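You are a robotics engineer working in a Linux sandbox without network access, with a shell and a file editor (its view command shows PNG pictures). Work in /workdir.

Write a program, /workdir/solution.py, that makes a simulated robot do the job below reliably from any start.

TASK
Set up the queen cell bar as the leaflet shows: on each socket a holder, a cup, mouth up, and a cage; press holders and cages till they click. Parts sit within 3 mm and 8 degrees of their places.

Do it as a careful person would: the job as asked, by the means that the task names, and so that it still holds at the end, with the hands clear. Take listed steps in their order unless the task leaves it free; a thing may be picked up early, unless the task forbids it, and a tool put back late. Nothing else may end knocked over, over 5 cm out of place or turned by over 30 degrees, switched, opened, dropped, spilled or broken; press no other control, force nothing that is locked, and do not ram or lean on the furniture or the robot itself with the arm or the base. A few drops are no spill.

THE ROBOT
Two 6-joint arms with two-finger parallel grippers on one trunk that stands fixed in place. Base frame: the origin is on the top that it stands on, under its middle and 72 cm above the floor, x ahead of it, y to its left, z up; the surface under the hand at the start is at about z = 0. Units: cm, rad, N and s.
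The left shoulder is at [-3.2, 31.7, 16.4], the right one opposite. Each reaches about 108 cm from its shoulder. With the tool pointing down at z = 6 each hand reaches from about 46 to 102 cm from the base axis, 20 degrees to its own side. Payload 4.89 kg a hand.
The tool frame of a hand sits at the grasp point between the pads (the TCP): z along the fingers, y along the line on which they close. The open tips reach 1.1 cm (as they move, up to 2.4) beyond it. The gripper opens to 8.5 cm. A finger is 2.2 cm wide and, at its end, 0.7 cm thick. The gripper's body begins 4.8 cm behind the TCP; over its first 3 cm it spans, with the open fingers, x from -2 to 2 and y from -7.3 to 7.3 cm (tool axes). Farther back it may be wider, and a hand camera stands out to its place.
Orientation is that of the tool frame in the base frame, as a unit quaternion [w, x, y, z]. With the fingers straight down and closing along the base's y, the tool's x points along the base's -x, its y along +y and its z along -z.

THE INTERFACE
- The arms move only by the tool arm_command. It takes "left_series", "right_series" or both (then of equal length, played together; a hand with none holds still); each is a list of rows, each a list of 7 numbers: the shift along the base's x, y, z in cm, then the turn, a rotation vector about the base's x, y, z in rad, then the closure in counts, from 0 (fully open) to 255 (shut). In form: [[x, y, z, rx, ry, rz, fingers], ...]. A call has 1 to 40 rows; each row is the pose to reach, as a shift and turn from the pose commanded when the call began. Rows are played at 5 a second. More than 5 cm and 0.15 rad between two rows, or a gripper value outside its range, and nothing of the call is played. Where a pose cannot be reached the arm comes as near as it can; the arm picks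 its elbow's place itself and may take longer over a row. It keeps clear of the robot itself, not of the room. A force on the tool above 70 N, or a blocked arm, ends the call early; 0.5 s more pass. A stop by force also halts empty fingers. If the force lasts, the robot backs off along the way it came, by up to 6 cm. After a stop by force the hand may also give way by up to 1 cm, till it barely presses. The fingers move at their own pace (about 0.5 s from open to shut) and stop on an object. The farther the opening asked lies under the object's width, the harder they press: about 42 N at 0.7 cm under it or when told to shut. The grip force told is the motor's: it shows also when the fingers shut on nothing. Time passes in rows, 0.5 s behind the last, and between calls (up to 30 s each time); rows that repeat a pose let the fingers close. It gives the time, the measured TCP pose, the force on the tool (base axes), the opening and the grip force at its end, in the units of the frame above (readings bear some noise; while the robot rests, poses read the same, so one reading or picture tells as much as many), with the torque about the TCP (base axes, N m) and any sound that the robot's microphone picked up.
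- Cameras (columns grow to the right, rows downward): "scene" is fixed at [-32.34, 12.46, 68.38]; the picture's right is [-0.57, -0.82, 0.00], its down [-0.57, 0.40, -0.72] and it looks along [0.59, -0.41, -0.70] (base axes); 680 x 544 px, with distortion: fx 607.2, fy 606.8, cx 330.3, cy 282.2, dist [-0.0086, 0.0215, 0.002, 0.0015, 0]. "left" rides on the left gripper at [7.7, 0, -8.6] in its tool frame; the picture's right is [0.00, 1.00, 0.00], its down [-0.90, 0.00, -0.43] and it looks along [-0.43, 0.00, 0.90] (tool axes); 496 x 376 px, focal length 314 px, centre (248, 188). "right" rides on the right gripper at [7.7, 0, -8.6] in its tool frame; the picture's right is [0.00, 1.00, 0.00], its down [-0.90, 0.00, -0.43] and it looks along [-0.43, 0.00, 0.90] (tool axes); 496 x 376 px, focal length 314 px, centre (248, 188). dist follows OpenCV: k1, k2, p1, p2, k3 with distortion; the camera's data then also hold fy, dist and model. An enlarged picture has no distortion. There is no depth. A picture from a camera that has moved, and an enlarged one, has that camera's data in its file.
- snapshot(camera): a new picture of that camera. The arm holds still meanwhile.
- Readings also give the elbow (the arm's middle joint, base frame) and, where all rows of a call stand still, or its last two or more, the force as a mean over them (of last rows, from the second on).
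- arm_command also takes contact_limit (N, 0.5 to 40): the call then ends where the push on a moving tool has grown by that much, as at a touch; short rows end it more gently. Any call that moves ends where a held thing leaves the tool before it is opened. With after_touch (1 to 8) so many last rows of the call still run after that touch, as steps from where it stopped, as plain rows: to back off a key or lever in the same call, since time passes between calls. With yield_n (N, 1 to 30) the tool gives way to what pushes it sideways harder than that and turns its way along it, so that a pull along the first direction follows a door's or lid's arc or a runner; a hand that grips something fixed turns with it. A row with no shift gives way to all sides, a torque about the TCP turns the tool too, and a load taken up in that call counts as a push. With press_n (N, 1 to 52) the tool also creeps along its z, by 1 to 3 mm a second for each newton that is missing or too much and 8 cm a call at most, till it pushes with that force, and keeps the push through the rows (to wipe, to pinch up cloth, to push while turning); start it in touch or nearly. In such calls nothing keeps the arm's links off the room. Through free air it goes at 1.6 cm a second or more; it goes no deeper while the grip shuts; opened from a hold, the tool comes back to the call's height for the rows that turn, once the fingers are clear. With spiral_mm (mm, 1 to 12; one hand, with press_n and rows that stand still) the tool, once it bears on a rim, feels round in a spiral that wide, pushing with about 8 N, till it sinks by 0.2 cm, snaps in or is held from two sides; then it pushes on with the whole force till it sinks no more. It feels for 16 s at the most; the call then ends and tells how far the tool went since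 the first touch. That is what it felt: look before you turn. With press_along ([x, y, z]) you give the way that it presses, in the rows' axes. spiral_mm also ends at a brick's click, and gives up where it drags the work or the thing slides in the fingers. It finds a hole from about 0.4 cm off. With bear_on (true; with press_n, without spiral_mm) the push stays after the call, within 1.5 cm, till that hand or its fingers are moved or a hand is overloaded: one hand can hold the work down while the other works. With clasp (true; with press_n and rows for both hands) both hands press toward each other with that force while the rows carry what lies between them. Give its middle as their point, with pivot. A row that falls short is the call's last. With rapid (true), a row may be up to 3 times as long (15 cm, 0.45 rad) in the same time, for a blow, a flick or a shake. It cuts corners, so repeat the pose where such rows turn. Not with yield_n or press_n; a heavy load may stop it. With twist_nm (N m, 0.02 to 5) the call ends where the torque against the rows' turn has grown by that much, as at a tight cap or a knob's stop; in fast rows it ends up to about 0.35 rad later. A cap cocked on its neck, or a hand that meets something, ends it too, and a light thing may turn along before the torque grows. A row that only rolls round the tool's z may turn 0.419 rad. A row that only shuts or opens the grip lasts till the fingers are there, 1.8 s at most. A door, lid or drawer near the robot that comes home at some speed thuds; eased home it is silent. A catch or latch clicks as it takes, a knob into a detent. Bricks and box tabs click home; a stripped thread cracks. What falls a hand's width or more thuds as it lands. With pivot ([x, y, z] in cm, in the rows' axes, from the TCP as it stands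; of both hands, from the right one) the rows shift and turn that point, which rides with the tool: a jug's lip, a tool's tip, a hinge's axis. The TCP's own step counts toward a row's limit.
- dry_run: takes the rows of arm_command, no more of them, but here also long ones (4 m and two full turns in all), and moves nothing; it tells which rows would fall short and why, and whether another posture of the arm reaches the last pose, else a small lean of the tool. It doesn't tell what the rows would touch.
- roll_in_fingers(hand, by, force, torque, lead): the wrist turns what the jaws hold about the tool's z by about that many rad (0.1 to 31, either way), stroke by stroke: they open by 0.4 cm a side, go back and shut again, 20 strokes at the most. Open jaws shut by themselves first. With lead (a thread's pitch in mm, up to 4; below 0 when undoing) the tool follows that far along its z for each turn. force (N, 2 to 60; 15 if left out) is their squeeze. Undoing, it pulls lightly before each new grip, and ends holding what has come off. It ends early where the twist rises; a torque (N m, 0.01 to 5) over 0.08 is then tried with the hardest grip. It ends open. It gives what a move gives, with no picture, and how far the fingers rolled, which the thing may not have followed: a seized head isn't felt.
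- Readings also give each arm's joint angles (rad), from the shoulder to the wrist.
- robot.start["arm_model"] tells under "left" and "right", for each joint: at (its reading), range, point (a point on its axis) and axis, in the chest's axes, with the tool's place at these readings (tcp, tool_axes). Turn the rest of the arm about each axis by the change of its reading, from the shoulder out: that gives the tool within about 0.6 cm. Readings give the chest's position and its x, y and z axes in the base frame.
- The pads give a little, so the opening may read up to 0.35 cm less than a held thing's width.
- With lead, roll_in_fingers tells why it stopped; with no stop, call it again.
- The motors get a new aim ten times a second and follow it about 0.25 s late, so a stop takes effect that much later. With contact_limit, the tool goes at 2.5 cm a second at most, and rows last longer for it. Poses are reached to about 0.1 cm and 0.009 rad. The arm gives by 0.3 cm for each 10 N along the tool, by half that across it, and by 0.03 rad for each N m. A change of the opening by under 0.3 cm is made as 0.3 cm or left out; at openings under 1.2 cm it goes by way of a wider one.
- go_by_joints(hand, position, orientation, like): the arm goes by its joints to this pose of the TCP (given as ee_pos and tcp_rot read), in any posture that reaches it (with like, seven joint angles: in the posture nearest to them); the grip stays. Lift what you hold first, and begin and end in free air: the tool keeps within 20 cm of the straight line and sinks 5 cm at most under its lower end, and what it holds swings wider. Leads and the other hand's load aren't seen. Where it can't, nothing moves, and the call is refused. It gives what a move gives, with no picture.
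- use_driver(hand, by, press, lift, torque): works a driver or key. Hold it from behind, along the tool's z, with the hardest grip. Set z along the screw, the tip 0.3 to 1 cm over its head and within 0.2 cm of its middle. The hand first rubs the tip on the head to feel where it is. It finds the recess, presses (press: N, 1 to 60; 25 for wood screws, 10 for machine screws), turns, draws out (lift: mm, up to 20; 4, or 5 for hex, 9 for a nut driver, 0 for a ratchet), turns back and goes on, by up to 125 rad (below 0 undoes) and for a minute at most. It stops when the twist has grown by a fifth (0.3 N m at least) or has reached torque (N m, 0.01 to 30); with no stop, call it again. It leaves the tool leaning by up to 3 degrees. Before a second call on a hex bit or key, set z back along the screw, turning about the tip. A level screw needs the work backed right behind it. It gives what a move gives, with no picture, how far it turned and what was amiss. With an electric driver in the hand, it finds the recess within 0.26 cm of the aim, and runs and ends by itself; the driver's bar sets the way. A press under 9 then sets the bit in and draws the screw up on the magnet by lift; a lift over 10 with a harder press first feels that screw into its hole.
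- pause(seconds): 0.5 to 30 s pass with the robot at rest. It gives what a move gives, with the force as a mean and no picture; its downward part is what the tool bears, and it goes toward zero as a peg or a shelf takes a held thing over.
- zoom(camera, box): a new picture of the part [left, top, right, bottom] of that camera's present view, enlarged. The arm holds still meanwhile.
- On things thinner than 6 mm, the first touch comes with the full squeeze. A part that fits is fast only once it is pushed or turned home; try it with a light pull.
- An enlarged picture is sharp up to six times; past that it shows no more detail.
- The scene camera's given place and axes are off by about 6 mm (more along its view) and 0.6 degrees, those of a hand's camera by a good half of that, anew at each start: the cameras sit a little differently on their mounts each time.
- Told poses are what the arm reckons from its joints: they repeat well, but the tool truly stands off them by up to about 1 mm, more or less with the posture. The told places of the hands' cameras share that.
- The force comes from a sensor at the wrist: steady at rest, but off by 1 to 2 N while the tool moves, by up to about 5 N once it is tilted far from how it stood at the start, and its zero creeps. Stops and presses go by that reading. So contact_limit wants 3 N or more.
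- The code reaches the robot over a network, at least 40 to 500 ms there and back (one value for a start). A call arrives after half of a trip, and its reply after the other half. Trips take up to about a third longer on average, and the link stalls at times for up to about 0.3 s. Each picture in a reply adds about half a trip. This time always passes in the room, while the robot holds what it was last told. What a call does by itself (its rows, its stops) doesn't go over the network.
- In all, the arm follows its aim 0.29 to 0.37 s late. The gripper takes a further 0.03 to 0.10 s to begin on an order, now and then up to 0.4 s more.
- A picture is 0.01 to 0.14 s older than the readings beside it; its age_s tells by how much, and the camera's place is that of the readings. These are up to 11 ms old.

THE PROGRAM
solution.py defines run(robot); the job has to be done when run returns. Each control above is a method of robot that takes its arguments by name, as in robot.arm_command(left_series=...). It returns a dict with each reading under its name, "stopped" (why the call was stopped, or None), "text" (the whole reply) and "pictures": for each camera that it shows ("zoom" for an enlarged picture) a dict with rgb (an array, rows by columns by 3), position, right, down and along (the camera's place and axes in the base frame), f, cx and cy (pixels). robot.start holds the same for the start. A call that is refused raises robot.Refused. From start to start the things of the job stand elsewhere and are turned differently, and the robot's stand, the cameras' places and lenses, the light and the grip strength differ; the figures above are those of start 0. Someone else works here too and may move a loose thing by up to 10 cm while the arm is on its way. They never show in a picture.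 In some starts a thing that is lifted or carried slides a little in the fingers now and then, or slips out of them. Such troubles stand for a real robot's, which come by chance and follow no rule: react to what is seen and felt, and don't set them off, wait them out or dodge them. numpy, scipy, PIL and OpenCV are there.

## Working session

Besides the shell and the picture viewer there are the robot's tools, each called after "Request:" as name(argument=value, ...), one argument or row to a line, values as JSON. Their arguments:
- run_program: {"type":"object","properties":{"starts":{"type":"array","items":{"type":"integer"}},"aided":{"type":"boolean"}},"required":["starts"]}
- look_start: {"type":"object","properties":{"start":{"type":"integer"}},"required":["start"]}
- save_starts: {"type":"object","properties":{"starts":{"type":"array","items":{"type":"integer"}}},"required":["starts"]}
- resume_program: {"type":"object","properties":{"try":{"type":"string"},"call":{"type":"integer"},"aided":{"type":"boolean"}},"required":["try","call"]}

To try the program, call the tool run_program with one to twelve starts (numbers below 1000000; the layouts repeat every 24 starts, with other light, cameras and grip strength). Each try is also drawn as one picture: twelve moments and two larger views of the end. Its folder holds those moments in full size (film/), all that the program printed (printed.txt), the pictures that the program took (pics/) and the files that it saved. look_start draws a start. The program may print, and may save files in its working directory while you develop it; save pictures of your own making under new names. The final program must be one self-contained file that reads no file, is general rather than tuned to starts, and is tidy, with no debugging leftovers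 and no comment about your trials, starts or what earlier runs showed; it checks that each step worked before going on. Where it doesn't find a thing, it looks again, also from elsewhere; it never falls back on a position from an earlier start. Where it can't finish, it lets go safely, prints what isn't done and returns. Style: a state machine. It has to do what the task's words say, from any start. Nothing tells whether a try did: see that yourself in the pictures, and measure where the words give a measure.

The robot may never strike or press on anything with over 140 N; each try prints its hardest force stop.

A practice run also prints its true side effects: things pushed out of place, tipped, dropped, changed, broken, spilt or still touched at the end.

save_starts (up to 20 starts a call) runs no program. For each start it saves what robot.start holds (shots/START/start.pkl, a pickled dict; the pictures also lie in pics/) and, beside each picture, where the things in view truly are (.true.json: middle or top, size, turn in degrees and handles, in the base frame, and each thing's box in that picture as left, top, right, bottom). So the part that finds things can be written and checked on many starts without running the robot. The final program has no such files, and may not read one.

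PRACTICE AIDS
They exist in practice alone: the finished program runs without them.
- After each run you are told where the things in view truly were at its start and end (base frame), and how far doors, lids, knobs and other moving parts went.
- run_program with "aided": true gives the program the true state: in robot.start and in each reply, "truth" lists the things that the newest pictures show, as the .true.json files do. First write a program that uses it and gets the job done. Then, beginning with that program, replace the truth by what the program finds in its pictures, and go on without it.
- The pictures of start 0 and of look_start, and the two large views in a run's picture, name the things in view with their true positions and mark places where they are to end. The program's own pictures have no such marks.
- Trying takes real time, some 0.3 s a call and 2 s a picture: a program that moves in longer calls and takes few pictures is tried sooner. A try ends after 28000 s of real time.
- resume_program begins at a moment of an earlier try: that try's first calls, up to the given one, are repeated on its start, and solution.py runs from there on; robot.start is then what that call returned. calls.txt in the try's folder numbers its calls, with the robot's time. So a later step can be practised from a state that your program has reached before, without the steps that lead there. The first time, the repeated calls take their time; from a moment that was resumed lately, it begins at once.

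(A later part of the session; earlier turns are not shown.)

View /workdir/v/sc0.png

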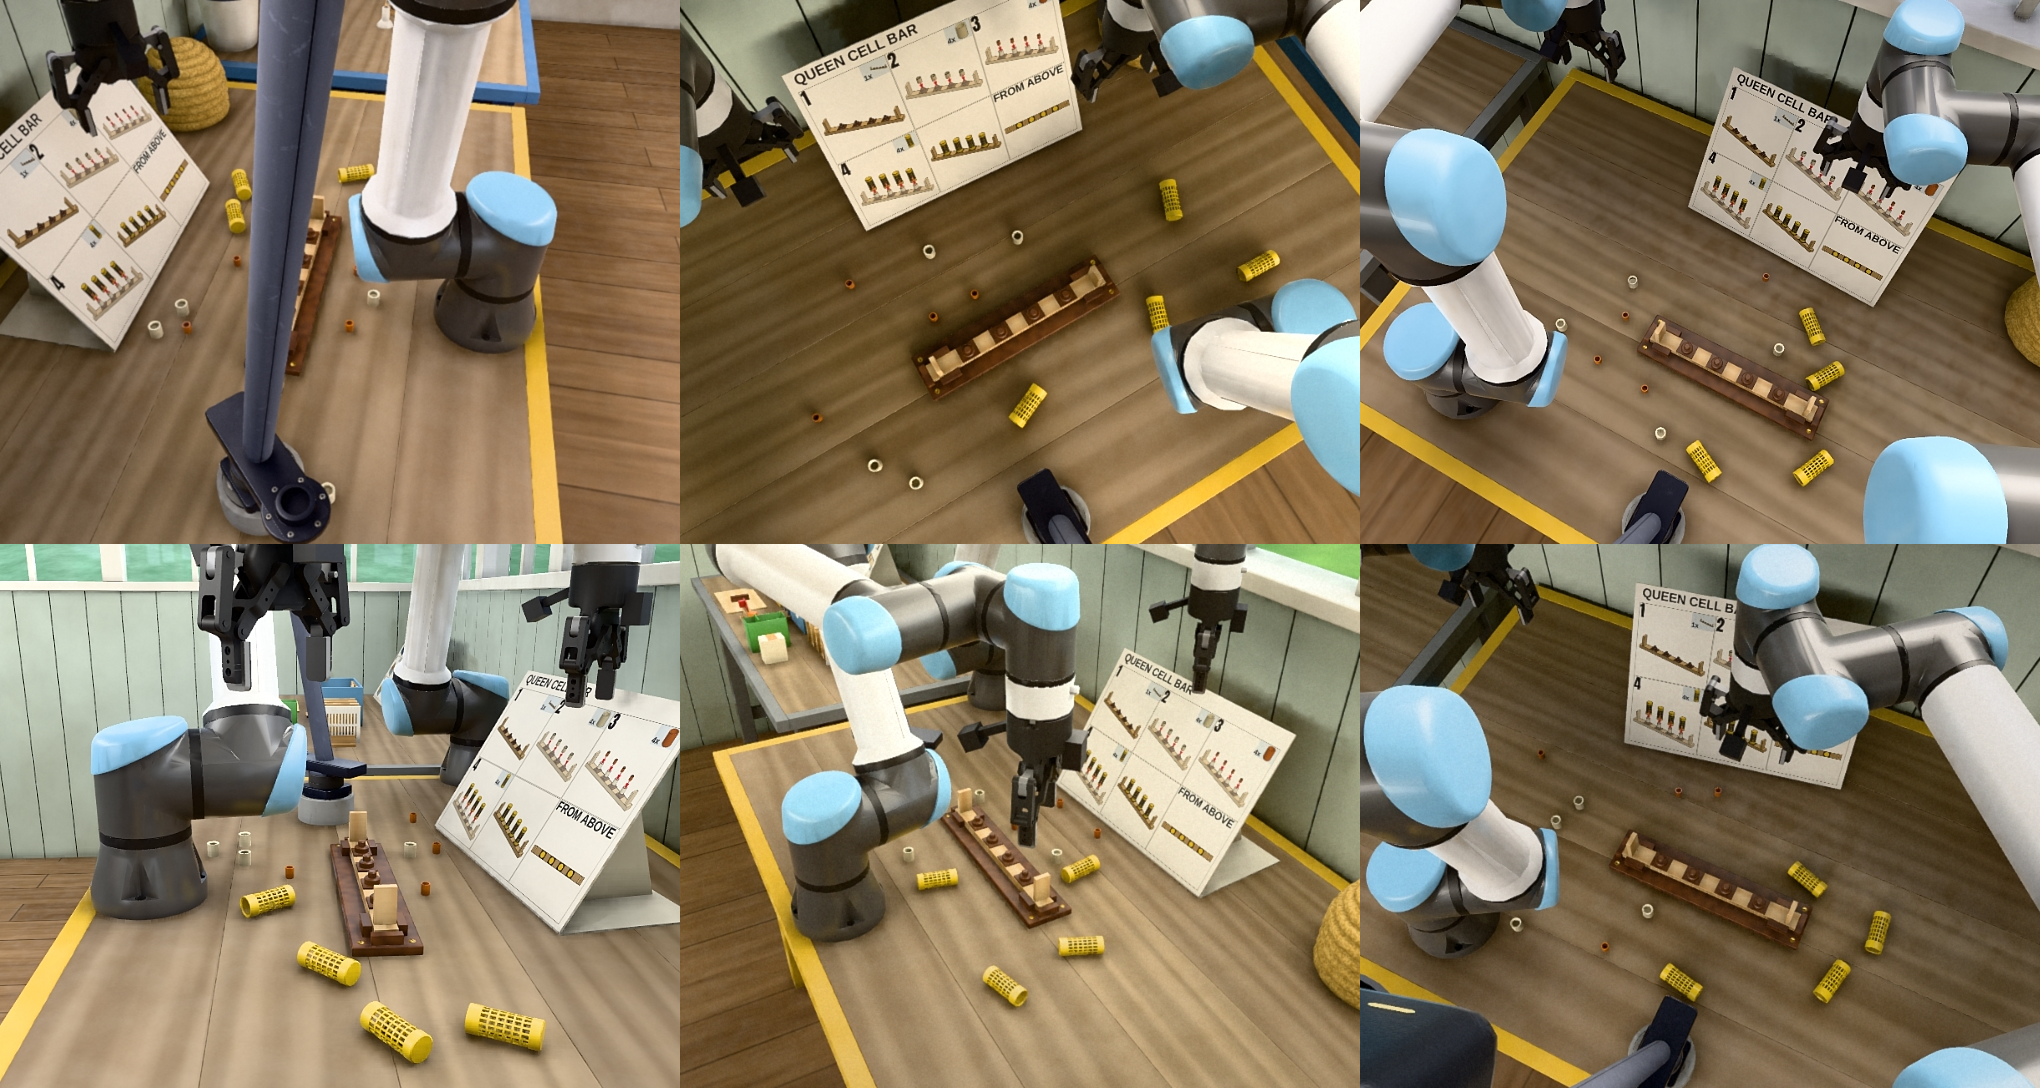

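View /workdir/v/sc3.png

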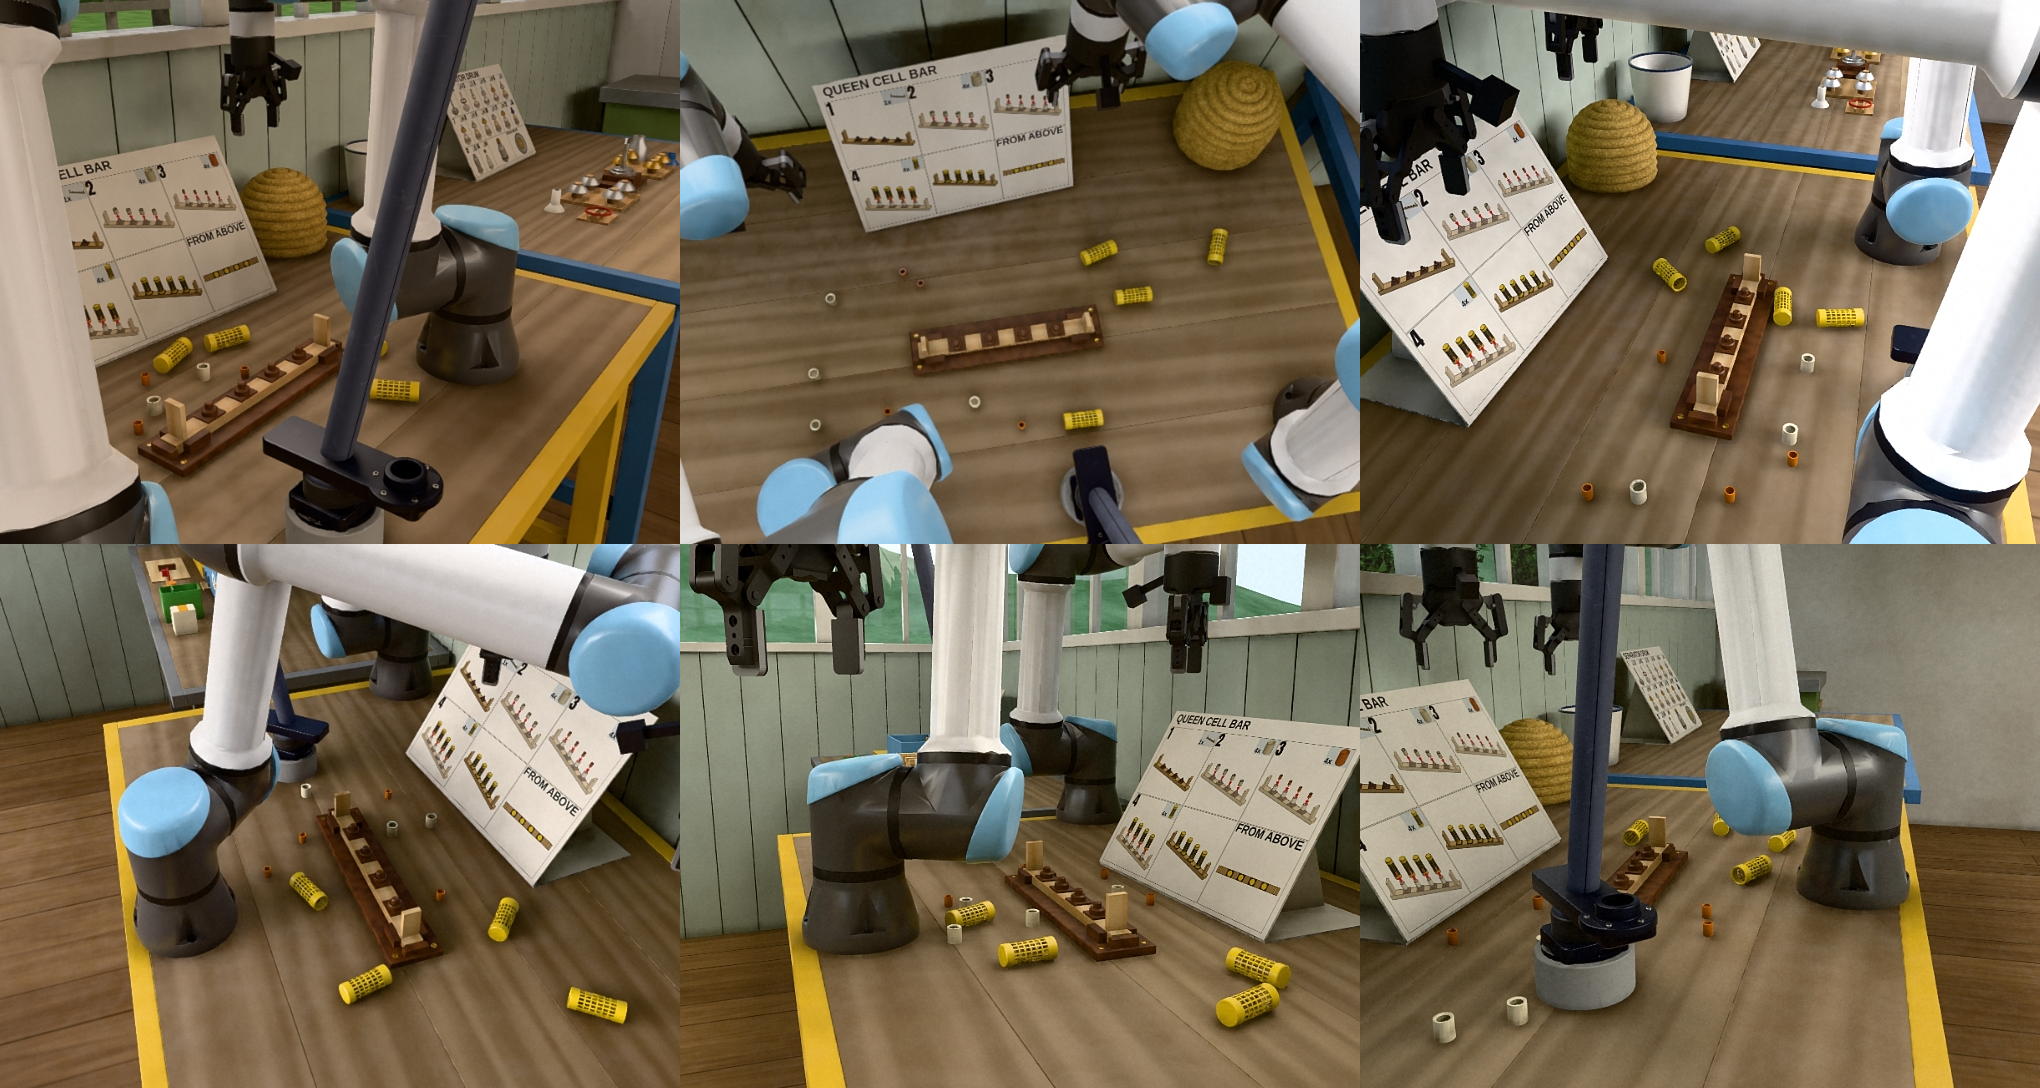

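View /workdir/v/sc1.png

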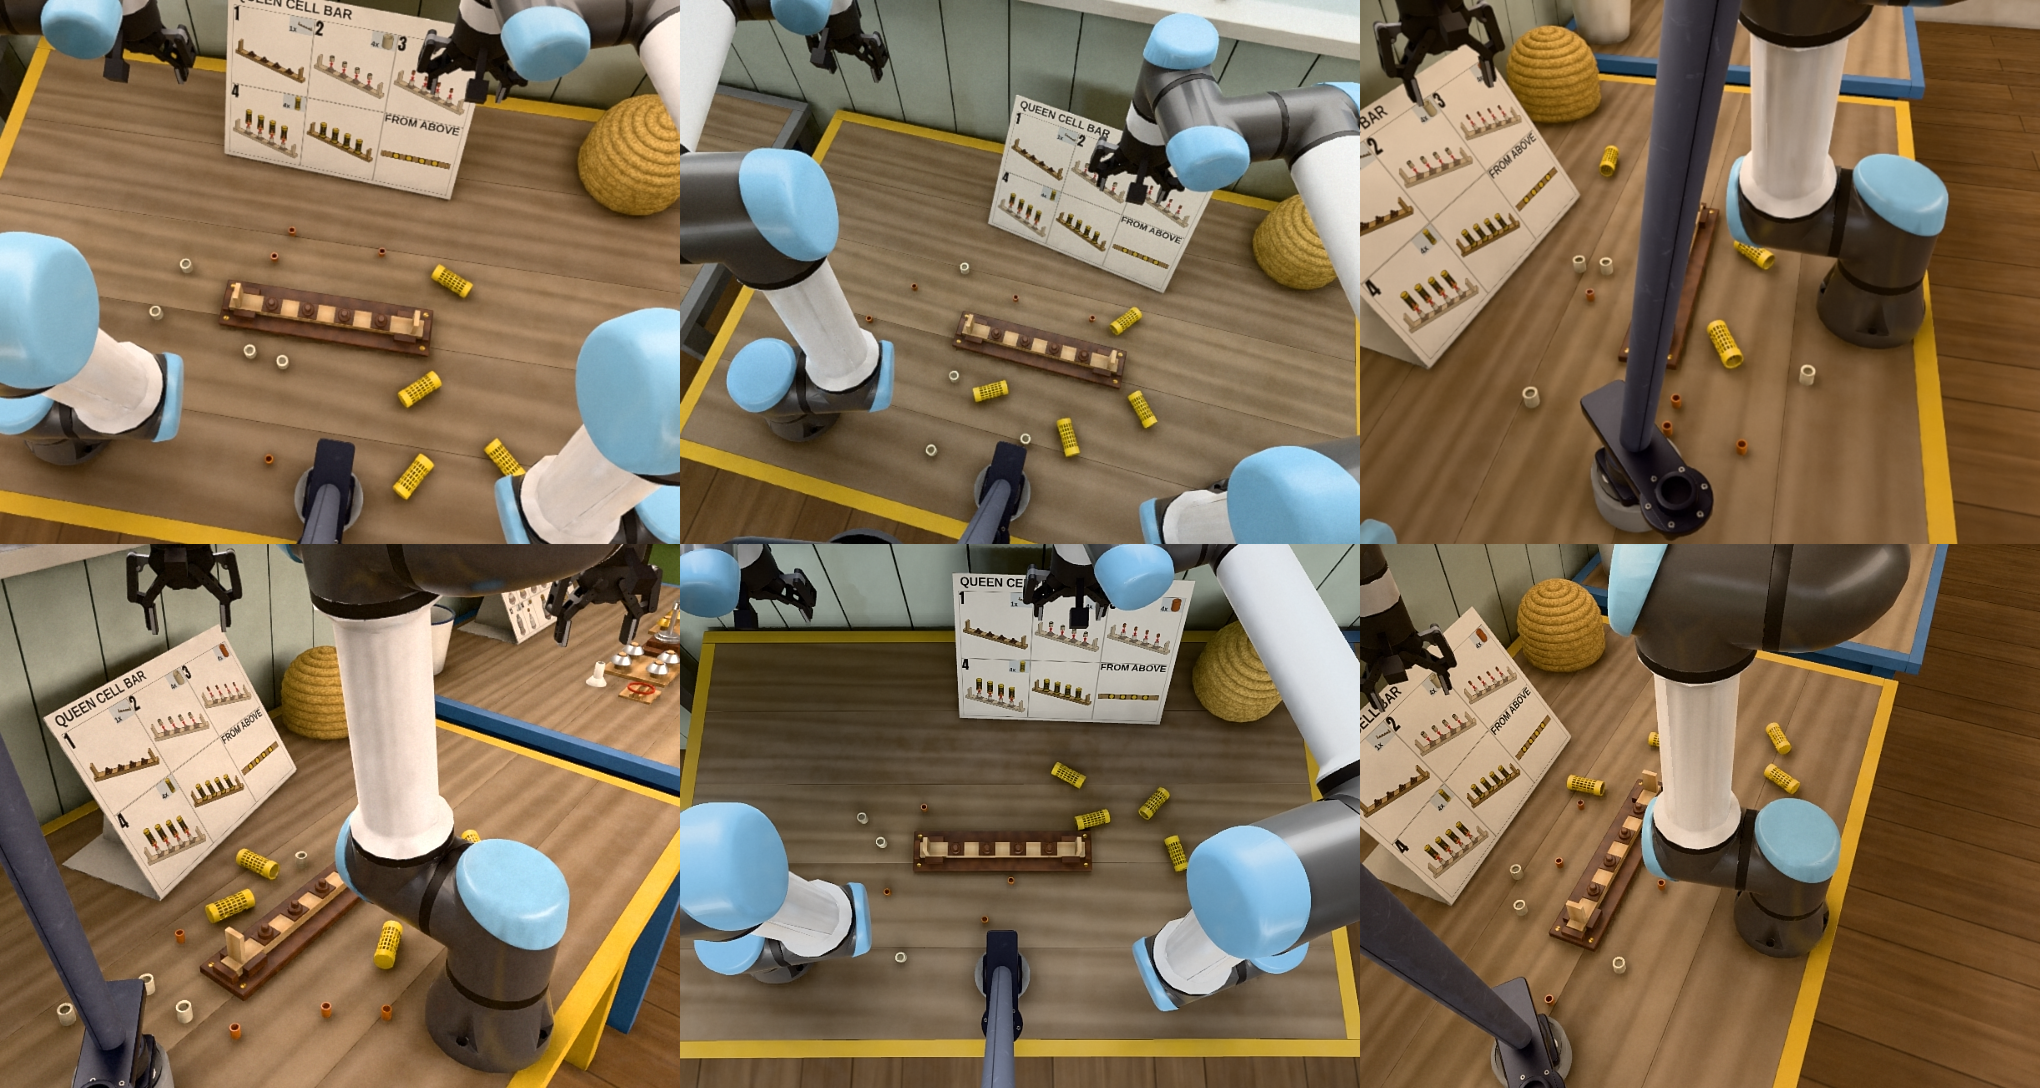

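View /workdir/v/sc2.png

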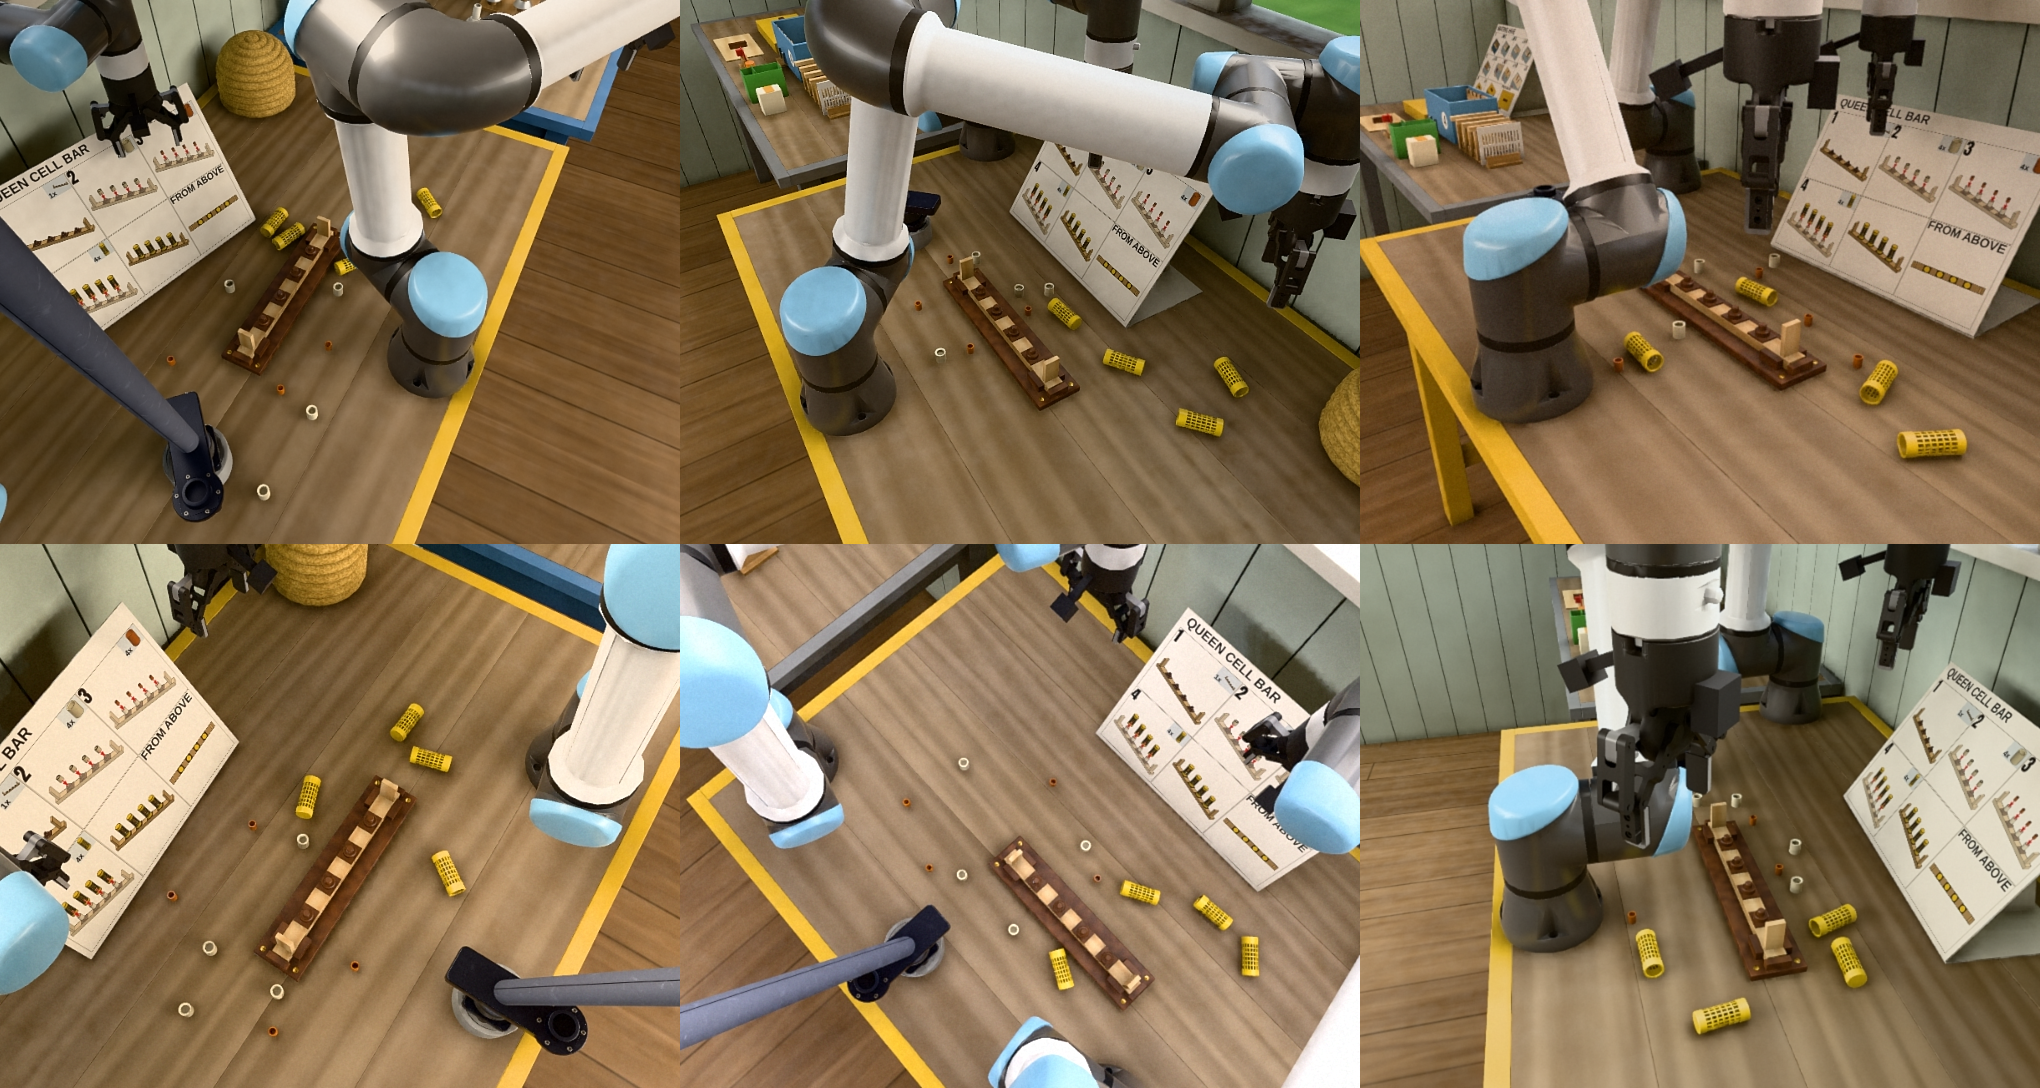

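```bash
cd /workdir; cat > solution.py <<'E'
import numpy as np, time
def run(robot):
    p=robot.start['pictures']['scene']['position']
    print(p, [m for m in dir(robot)])
    if p[2]>100:
        boxes=[[260,20,520,190],[345,45,430,113],[420,45,515,120],[270,105,360,180],[340,110,425,178],[225,250,420,370],[260,285,320,330],[270,370,380,500]]
    else:
        boxes=[[320,255,440,420],[345,290,395,345],[195,280,305,345],[285,385,375,450],[230,330,305,385],[395,285,450,355],[280,180,390,290],[180,0,380,160],[500,0,680,180]]
    for b in boxes:
        r=robot.zoom(camera='scene',box=b)
        print(r['text'])
        print({k:(v if k!='rgb' else v.shape) for k,v in r['pictures']['zoom'].items()})
    r=robot.arm_command(left_series=[[0,0,1,0,0,0,0],[0,0,2,0,0,0,255]])
    print(r['text']); print(r.keys(), r['pictures'].keys())
    r=robot.dry_run(left_series=[[0,0,1,0,0,0,0],[100,0,2,0,0,0,255]])
    print(r['text']); print(r.keys())
    r=robot.snapshot(camera='left')
    print(r['text']); print(r.keys())
    print(r.get('truth'))
E
```

```text
(no output)
```

Request:
run_program(
  starts=[10,3],
  aided=true,
)

```text
start 10: the program ran to its end; ended at 5 s after 11 calls; force stops 0; side effects: none; picture: runs/003_start10/film.png
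truly, at the start (base frame, cm): cell cup middle [32.4, 15.7, 0.8], turned -60.0 degrees; cell cup middle [10.1, 3.4, 0.8], turned -25.0 degrees; cell cup middle [17.6, -1.6, 0.8], turned -145.0 degrees; cell cup middle [15.4, 22.2, 0.8], turned 19.0 degrees; cup holder middle [3.1, 19.0, 1.0], turned 115.0 degrees; cell cage middle [29.7, -17.8, 1.4], turned -75.0 degrees; cup holder middle [25.2, 23.9, 1.0], turned 65.0 degrees; cell cage middle [39.1, -13.4, 1.4], turned 60.0 degrees; cell cage middle [22.8, -34.1, 1.4], turned -164.0 degrees; cup holder middle [30.2, 27.9, 1.0], turned 141.0 degrees; cell cage middle [33.1, -30.4, 1.4], turned -43.0 degrees; cell bar leaflet middle [61.1, -12.3, 13.3], turned -92.0 degrees
truly, at the end (base frame, cm): cell cup middle [32.4, 15.7, 0.8], turned -60.0 degrees; cell cup middle [10.1, 3.4, 0.8], turned -25.0 degrees; cell cup middle [17.6, -1.6, 0.8], turned -145.0 degrees; cell cup middle [15.4, 22.2, 0.8], turned 19.0 degrees; cup holder middle [3.1, 19.0, 1.0], turned 115.0 degrees; cell cage middle [29.7, -17.8, 1.4], turned -75.0 degrees; cup holder middle [25.2, 23.9, 1.0], turned 65.0 degrees; cell cage middle [39.1, -13.4, 1.4], turned 60.0 degrees; cell cage middle [22.8, -34.1, 1.4], turned -164.0 degrees; cup holder middle [30.2, 27.9, 1.0], turned 141.0 degrees; cell cage middle [33.1, -30.4, 1.4], turned -43.0 degrees; cell bar leaflet middle [61.1, -12.3, 13.3], turned -92.0 degrees
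35]
right_elbow: [12.7, -38.89, 58.31]
left joints allow a turn about the tool's z of: [2.793, -3.142]
chest position: [0.02, -0.0, 16.39]
chest axes: [[1.0, 0.0, 0.0], [0.0, 1.0, 0.0], [0.0, 0.0, 1.0]]
dict_keys(['stopped', 'text', 'clock', 'left_ee_pos', 'left_tcp_rot', 'left_ft_force', 'left_moment', 'left_width', 'left_grasp_force', 'left_joint angles', 'left_elbow', 'right_ee_pos', 'right_tcp_rot', 'right_ft_force', 'right_moment', 'right_width', 'right_grasp_force', 'right_joint angles', 'right_elbow', "left joints allow a turn about the tool's z of", 'chest position', 'chest axes', 'truth', 'pictures']) dict_keys([])
left hand would fall short: row 2 (row 2: joint 3 at its end (1 is at the shoulder); short by 69.2 cm and 0.0 rad; no clear posture reaches the last pose from here)
dict_keys(['stopped', 'text', 'left hand would fall short', 'truth', 'pictures'])
taken
dict_keys(['stopped', 'text', 'taken', 'truth', 'pictures'])
[{'name': 'cell cup', 'centre': [32.4, 15.7, 0.8], 'size': [1.2, 1.2, 1.6], 'yaw': -60.0, 'tilt': 0, 'foot_top_z': [0.0, 1.6]}, {'name': 'cell cup', 'centre': [10.1, 3.4, 0.8], 'size': [1.2, 1.2, 1.6], 'yaw': -25.0, 'tilt': 0, 'foot_top_z': [0.0, 1.6]}, {'name': 'cell cup', 'centre': [17.6, -1.6, 0.8], 'size': [1.2, 1.2, 1.6], 'yaw': -145.0, 'tilt': 0, 'foot_top_z': [0.0, 1.6]}, {'name': 'cell cup', 'centre': [15.4, 22.2, 0.8], 'size': [1.2, 1.2, 1.6], 'yaw': 19.0, 'tilt': 0, 'foot_top_z': [0.0, 1.6]}, {'name': 'cup holder', 'centre': [3.1, 19.0, 1.0], 'size': [1.8, 1.8, 2.0], 'yaw': 115.0, 'tilt': 0, 'foot_top_z': [0.0, 2.0]}, {'name': 'cell cage', 'centre': [29.7, -17.8, 1.4], 'size': [2.7, 2.7, 6.6], 'yaw': -75.0, 'tilt': 90, 'foot_top_z': [0.0, 2.7]}, {'name': 'cup holder', 'centre': [25.2, 23.9, 1.0], 'size': [1.8, 1.8, 2.0], 'yaw': 65.0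, 'tilt': 0, 'foot_top_z': [0.0, 2.0]}, {'name': 'cell cage', 'centre': [39.1, -13.4, 1.4], 'size': [2.7, 2.7, 6.6], 'yaw': 60.0, 'tilt': 90, 'foot_top_z': [0.0, 2.7]}, {'name': 'cell cage', 'centre': [22.8, -34.1, 1.4], 'size': [2.7, 2.7, 6.6], 'yaw': -164.0, 'tilt': 90, 'foot_top_z': [0.0, 2.7]}, {'name': 'cup holder', 'centre': [30.2, 27.9, 1.0], 'size': [1.8, 1.8, 2.0], 'yaw': 141.0, 'tilt': 0, 'foot_top_z': [0.0, 2.0]}, {'name': 'cell cage', 'centre': [33.1, -30.4, 1.4], 'size': [2.7, 2.7, 6.6], 'yaw': -43.0, 'tilt': 90, 'foot_top_z': [0.0, 2.7]}, {'name': 'cell bar leaflet', 'centre': [61.1, -12.3, 13.3], 'size': [42.0, 19.3, 26.5], 'yaw': -92.0, 'tilt': 0, 'foot_top_z': [0.0, 26.5]}]

start 3: the program ran to its end; ended at 2 s after 12 calls; force stops 0; side effects: none; picture: runs/003_start3/film.png
truly, at the start (base frame, cm): cell cup middle [13.2, 8.2, 0.8], turned 9.0 degrees; cell cup middle [32.9, -17.4, 0.8], turned -12.0 degrees; cell cup middle [25.1, -2.6, 0.8], turned 146.0 degrees; cell cup middle [15.2, -25.1, 0.8], turned 148.0 degrees; cup holder middle [0.0, -26.2, 1.0], turned 88.0 degrees; cell cage middle [49.9, -47.4, 1.4], turned -12.0 degrees; cup holder middle [0.3, -19.9, 1.0], turned 148.0 degrees; cell cage middle [37.3, -42.0, 1.4], turned 0.0 degrees; cup holder middle [6.5, -25.7, 1.0], turned 90.0 degrees; cell cage middle [56.7, -40.3, 1.4], turned 16.0 degrees; cup holder middle [22.8, -6.5, 1.0], turned -30.0 degrees; cell cage middle [20.9, -34.8, 1.4], turned 77.0 degrees; cell bar leaflet middle [40.6, 3.0, 13.3], turned -37.0 degrees; queen cell bar middle [27.2, -22.3, 4.2], turned -45.0 degrees
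truly, at the end (base frame, cm): cell cup middle [13.2, 8.2, 0.8], turned 9.0 degrees; cell cup middle [32.9, -17.4, 0.8], turned -12.0 degrees; cell cup middle [25.1, -2.6, 0.8], turned 146.0 degrees; cell cup middle [15.2, -25.1, 0.8], turned 148.0 degrees; cup holder middle [0.0, -26.2, 1.0], turned 88.0 degrees; cell cage middle [49.9, -47.4, 1.4], turned -12.0 degrees; cup holder middle [0.3, -19.9, 1.0], turned 148.0 degrees; cell cage middle [37.3, -42.0, 1.4], turned 0.0 degrees; cup holder middle [6.5, -25.7, 1.0], turned 90.0 degrees; cell cage middle [56.7, -40.3, 1.4], turned 16.0 degrees; cup holder middle [22.8, -6.5, 1.0], turned -30.0 degrees; cell cage middle [20.9, -34.8, 1.4], turned 77.0 degrees; cell bar leaflet middle [40.6, 3.0, 13.3], turned -37.0 degrees; queen cell bar middle [27.2, -22.3, 4.2], turned -45.0 degrees
left_tcp_rot', 'left_ft_force', 'left_moment', 'left_width', 'left_grasp_force', 'left_joint angles', 'left_elbow', 'right_ee_pos', 'right_tcp_rot', 'right_ft_force', 'right_moment', 'right_width', 'right_grasp_force', 'right_joint angles', 'right_elbow', "left joints allow a turn about the tool's z of", 'chest position', 'chest axes', 'truth', 'pictures']) dict_keys([])
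left hand would fall short: row 2 (row 2: joint 3 at its end (1 is at the shoulder); short by 71.6 cm and 0.0 rad; no clear posture reaches the last pose from here)
dict_keys(['stopped', 'text', 'left hand would fall short', 'truth', 'pictures'])
taken
dict_keys(['stopped', 'text', 'taken', 'truth', 'pictures'])
[{'name': 'cell cup', 'centre': [13.2, 8.2, 0.8], 'size': [1.2, 1.2, 1.6], 'yaw': 9.0, 'tilt': 0, 'foot_top_z': [0.0, 1.6]}, {'name': 'cell cup', 'centre': [32.9, -17.4, 0.8], 'size': [1.2, 1.2, 1.6], 'yaw': -12.0, 'tilt': 0, 'foot_top_z': [0.0, 1.6]}, {'name': 'cell cup', 'centre': [25.1, -2.6, 0.8], 'size': [1.2, 1.2, 1.6], 'yaw': 146.0, 'tilt': 0, 'foot_top_z': [0.0, 1.6]}, {'name': 'cell cup', 'centre': [15.2, -25.1, 0.8], 'size': [1.2, 1.2, 1.6], 'yaw': 148.0, 'tilt': 0, 'foot_top_z': [0.0, 1.6]}, {'name': 'cup holder', 'centre': [0.0, -26.2, 1.0], 'size': [1.8, 1.8, 2.0], 'yaw': 88.0, 'tilt': 0, 'foot_top_z': [0.0, 2.0]}, {'name': 'cell cage', 'centre': [49.9, -47.4, 1.4], 'size': [2.7, 2.7, 6.6], 'yaw': -12.0, 'tilt': 90, 'foot_top_z': [0.0, 2.7]}, {'name': 'cup holder', 'centre': [0.3, -19.9, 1.0], 'size': [1.8, 1.8, 2.0], 'yaw': 148.0, 'tilt': 0, 'foot_top_z': [0.0, 2.0]}, {'name': 'cell cage', 'centre': [37.3, -42.0, 1.4], 'size': [2.7, 2.7, 6.6], 'yaw': 0.0, 'tilt': 90, 'foot_top_z': [0.0, 2.7]}, {'name': 'cup holder', 'centre': [6.5, -25.7, 1.0], 'size': [1.8, 1.8, 2.0], 'yaw': 90.0, 'tilt': 0, 'foot_top_z': [0.0, 2.0]}, {'name': 'cell cage', 'centre': [56.7, -40.3, 1.4], 'size': [2.7, 2.7, 6.6], 'yaw': 16.0, 'tilt': 90, 'foot_top_z': [0.0, 2.7]}, {'name': 'cup holder', 'centre': [22.8, -6.5, 1.0], 'size': [1.8, 1.8, 2.0], 'yaw': -30.0, 'tilt': 0, 'foot_top_z': [0.0, 2.0]}, {'name': 'cell cage', 'centre': [20.9, -34.8, 1.4], 'size': [2.7, 2.7, 6.6], 'yaw':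 77.0, 'tilt': 90, 'foot_top_z': [0.0, 2.7]}, {'name': 'cell bar leaflet', 'centre': [40.6, 3.0, 13.3], 'size': [42.0, 19.3, 26.5], 'yaw': -37.0, 'tilt': 0, 'foot_top_z': [0.0, 26.5]}, {'name': 'queen cell bar', 'centre': [27.2, -22.3, 4.2], 'size': [32.0, 2.8, 6.0], 'yaw': -45.0, 'tilt': 0, 'foot_top_z': [1.2, 7.2]}]
```

```bash
cd /workdir; ls -R runs/003_start10 | head -60; cut -c1-400 runs/003_start10/printed.txt | head -50; cat runs/003_start10/calls.txt
```

```text
runs/003_start10:
calls.txt
film
film.png
pics
printed.txt
solution.py

runs/003_start10/film:
00_0s.png
01_0s.png
02_0s.png
03_0s.png
04_0s.png
05_0s.png
06_5s.png
07_5s.png
08_5s.png
09_5s.png
10_5s.png
11_5s.png

runs/003_start10/pics:
000_left.json
000_left.png
000_right.json
000_right.png
000_scene.json
000_scene.png
001_zoom.json
001_zoom.png
002_zoom.json
002_zoom.png
003_zoom.json
003_zoom.png
004_zoom.json
004_zoom.png
005_zoom.json
005_zoom.png
006_zoom.json
006_zoom.png
007_zoom.json
007_zoom.png
008_zoom.json
008_zoom.png
011_left.json
011_left.png
[ -0.66  -0.5  110.79] ['Refused', '__class__', '__copy__', '__deepcopy__', '__delattr__', '__dict__', '__dir__', '__doc__', '__eq__', '__firstlineno__', '__format__', '__ge__', '__getattr__', '__getattribute__', '__getstate__', '__gt__', '__hash__', '__init__', '__init_subclass__', '__le__', '__lt__', '__module__', '__ne__', '__new__', '__reduce__', '__reduce_ex__', '__repr__', '__setattr__', '__
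2.61 times; it has an f, cx and cy of its own
{'position': array([ -0.66,  -0.5 , 110.79]), 'right': array([-0.0053, -1.    ,  0.    ]), 'down': array([-0.967 ,  0.0051, -0.2549]), 'along': array([ 0.2549, -0.0013, -0.967 ]), 'f': 1494.1, 'cx': 184.5, 'cy': 737.1, 'age_s': 0.044, 'rgb': (545, 680, 3)}
7.97 times; it has an f, cx and cy of its own
{'position': array([ -0.66,  -0.5 , 110.79]), 'right': array([-0.0053, -1.    ,  0.    ]), 'down': array([-0.967 ,  0.0051, -0.2549]), 'along': array([ 0.2549, -0.0013, -0.967 ]), 'f': 4558.2, 'cx': -115.5, 'cy': 1896.8, 'age_s': 0.086, 'rgb': (545, 680, 3)}
7.16 times; it has an f, cx and cy of its own
{'position': array([ -0.66,  -0.5 , 110.79]), 'right': array([-0.0053, -1.    ,  0.    ]), 'down': array([-0.967 ,  0.0051, -0.2549]), 'along': array([ 0.2549, -0.0013, -0.967 ]), 'f': 4094.5, 'cx': -642.4, 'cy': 1706.1, 'age_s': 0.091, 'rgb': (545, 680, 3)}
7.23 times; it has an f, cx and cy of its own
{'position': array([ -0.66,  -0.5 , 110.79]), 'right': array([-0.0053, -1.    ,  0.    ]), 'down': array([-0.967 ,  0.0051, -0.2549]), 'along': array([ 0.2549, -0.0013, -0.967 ]), 'f': 4134.2, 'cx': 451.3, 'cy': 1284.9, 'age_s': 0.086, 'rgb': (545, 680, 3)}
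7.98 times; it has an f, cx and cy of its own
{'position': array([ -0.66,  -0.5 , 110.79]), 'right': array([-0.0053, -1.    ,  0.    ]), 'down': array([-0.967 ,  0.0051, -0.2549]), 'along': array([ 0.2549, -0.0013, -0.967 ]), 'f': 4563.8, 'cx': -76.4, 'cy': 1377.8, 'age_s': 0.061, 'rgb': (545, 680, 3)}
3.49 times; it has an f, cx and cy of its own
{'position': array([ -0.66,  -0.5 , 110.79]), 'right': array([-0.0053, -1.    ,  0.    ]), 'down': array([-0.967 ,  0.0051, -0.2549]), 'along': array([ 0.2549, -0.0013, -0.967 ]), 'f': 1993.8, 'cx': 367.4, 'cy': 175.7, 'age_s': 0.066, 'rgb': (545, 680, 3)}
11.32 times; it has an f, cx and cy of its own
{'position': array([ -0.66,  -0.5 , 110.79]), 'right': array([-0.0053, -1.    ,  0.    ]), 'down': array([-0.967 ,  0.0051, -0.2549]), 'along': array([ 0.2549, -0.0013, -0.967 ]), 'f': 6475.0, 'cx': 796.3, 'cy': -13.6, 'age_s': 0.098, 'rgb': (545, 680, 3)}
4.20 times; it has an f, cx and cy of its own
{'position': array([ -0.66,  -0.5 , 110.79]), 'right': array([-0.0053, -1.    ,  0.    ]), 'down': array([-0.967 ,  0.0051, -0.2549]), 'along': array([ 0.2549, -0.0013, -0.967 ]), 'f': 2400.8, 'cx': 362.5, 'cy': -368.3, 'age_s': 0.036, 'rgb': (545, 680, 3)}
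clock: 4.4
left_ee_pos: [57.24, 36.52, 31.31]
left_tcp_rot: [-0.001, 0.001, 1.0, 0.002]
left_ft_force: [-0.1, -0.8, 0.7]
left_moment: [0.1, 0.0, -0.02]
left_width: 0.0
left_grasp_force: 30.1
left_joint angles: [-0.155, 0.017, 0.0, 1.639, 1.656, 1.574, -0.157]
left_elbow: [6.9, 41.4, 58.9]
right_ee_pos: [55.04, -10.73, 32.91]
right_tcp_rot: [0.0, 0.0, 1.0, 0.0]
right_ft_force: [0.1, 0.1, -0.3]
right_moment: [-0.01, 0.01, 0.0]
right_width: 8.53
right_grasp_force: 0.1
right_joint angles: [0.335, 0.175, 0.0, 1.426, 1.6, 1.571, 0.335]
right_elbow: [12.7, -38.89, 58.31]
left joints allow a turn about the tool's z of: [2.793, -3.142]
chest position: [0.02, -0.0, 16.39]
chest axes: [[1.0, 0.0, 0.0], [0.0, 1.0, 0.0], [0.0, 0.0, 1.0]]
dict_keys(['stopped', 'text', 'clock', 'left_ee_pos', 'left_tcp_rot', 'left_ft_force', 'left_moment', 'left_width', 'left_grasp_force', 'left_joint angles', 'left_elbow', 'right_ee_pos', 'right_tcp_rot', 'right_ft_force', 'right_moment', 'right_width', 'right_grasp_force', 'right_joint angles', 'right_elbow', "left joints allow a turn about the tool's z of", 'chest position', 'chest axes', 'truth'
left hand would fall short: row 2 (row 2: joint 3 at its end (1 is at the shoulder); short by 69.2 cm and 0.0 rad; no clear posture reaches the last pose from here)
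dict_keys(['stopped', 'text', 'left hand would fall short', 'truth', 'pictures'])
taken
dict_keys(['stopped', 'text', 'taken', 'truth', 'pictures'])
[{'name': 'cell cup', 'centre': [32.4, 15.7, 0.8], 'size': [1.2, 1.2, 1.6], 'yaw': -60.0, 'tilt': 0, 'foot_top_z': [0.0, 1.6]}, {'name': 'cell cup', 'centre': [10.1, 3.4, 0.8], 'size': [1.2, 1.2, 1.6], 'yaw': -25.0, 'tilt': 0, 'foot_top_z': [0.0, 1.6]}, {'name': 'cell cup', 'centre': [17.6, -1.6, 0.8], 'size': [1.2, 1.2, 1.6], 'yaw': -145.0, 'tilt': 0, 'foot_top_z': [0.0, 1.6]}, {'name': 'cell cup
1 0.1 s zoom
2 0.5 s zoom
3 0.8 s zoom
4 1.1 s zoom
5 1.4 s zoom
6 1.8 s zoom
7 2.1 s zoom
8 2.4 s zoom
9 4.4 s arm_command
10 4.6 s dry_run
11 4.8 s snapshot
```

```bash
cd /workdir; cat > mont.py <<'E'
import sys
from PIL import Image, ImageDraw
def mont(files,out,cols=3,scale=1.0):
    ims=[Image.open(f).convert('RGB') for f in files]
    ims=[i.resize((int(i.width*scale),int(i.height*scale)),Image.LANCZOS) for i in ims]
    w=max(i.width for i in ims);h=max(i.height for i in ims)
    rows=(len(ims)+cols-1)//cols
    W=Image.new('RGB',(w*cols,h*rows))
    for k,i in enumerate(ims):
        ImageDraw.Draw(i).text((2,2),files[k].split('/')[-1],fill=(0,255,255))
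        W.paste(i,((k%cols)*w,(k//cols)*h))
    W.save(out)
if __name__=='__main__':
    mont(sys.argv[4:],sys.argv[1],int(sys.argv[2]),float(sys.argv[3]))
E
python3 mont.py v/a.png 3 0.9 runs/003_start10/pics/00[1-6]_zoom.png; python3 mont.py v/b.png 3 0.9 runs/003_start3/pics/00[1-9]_zoom.png
```

```text
(no output)
```

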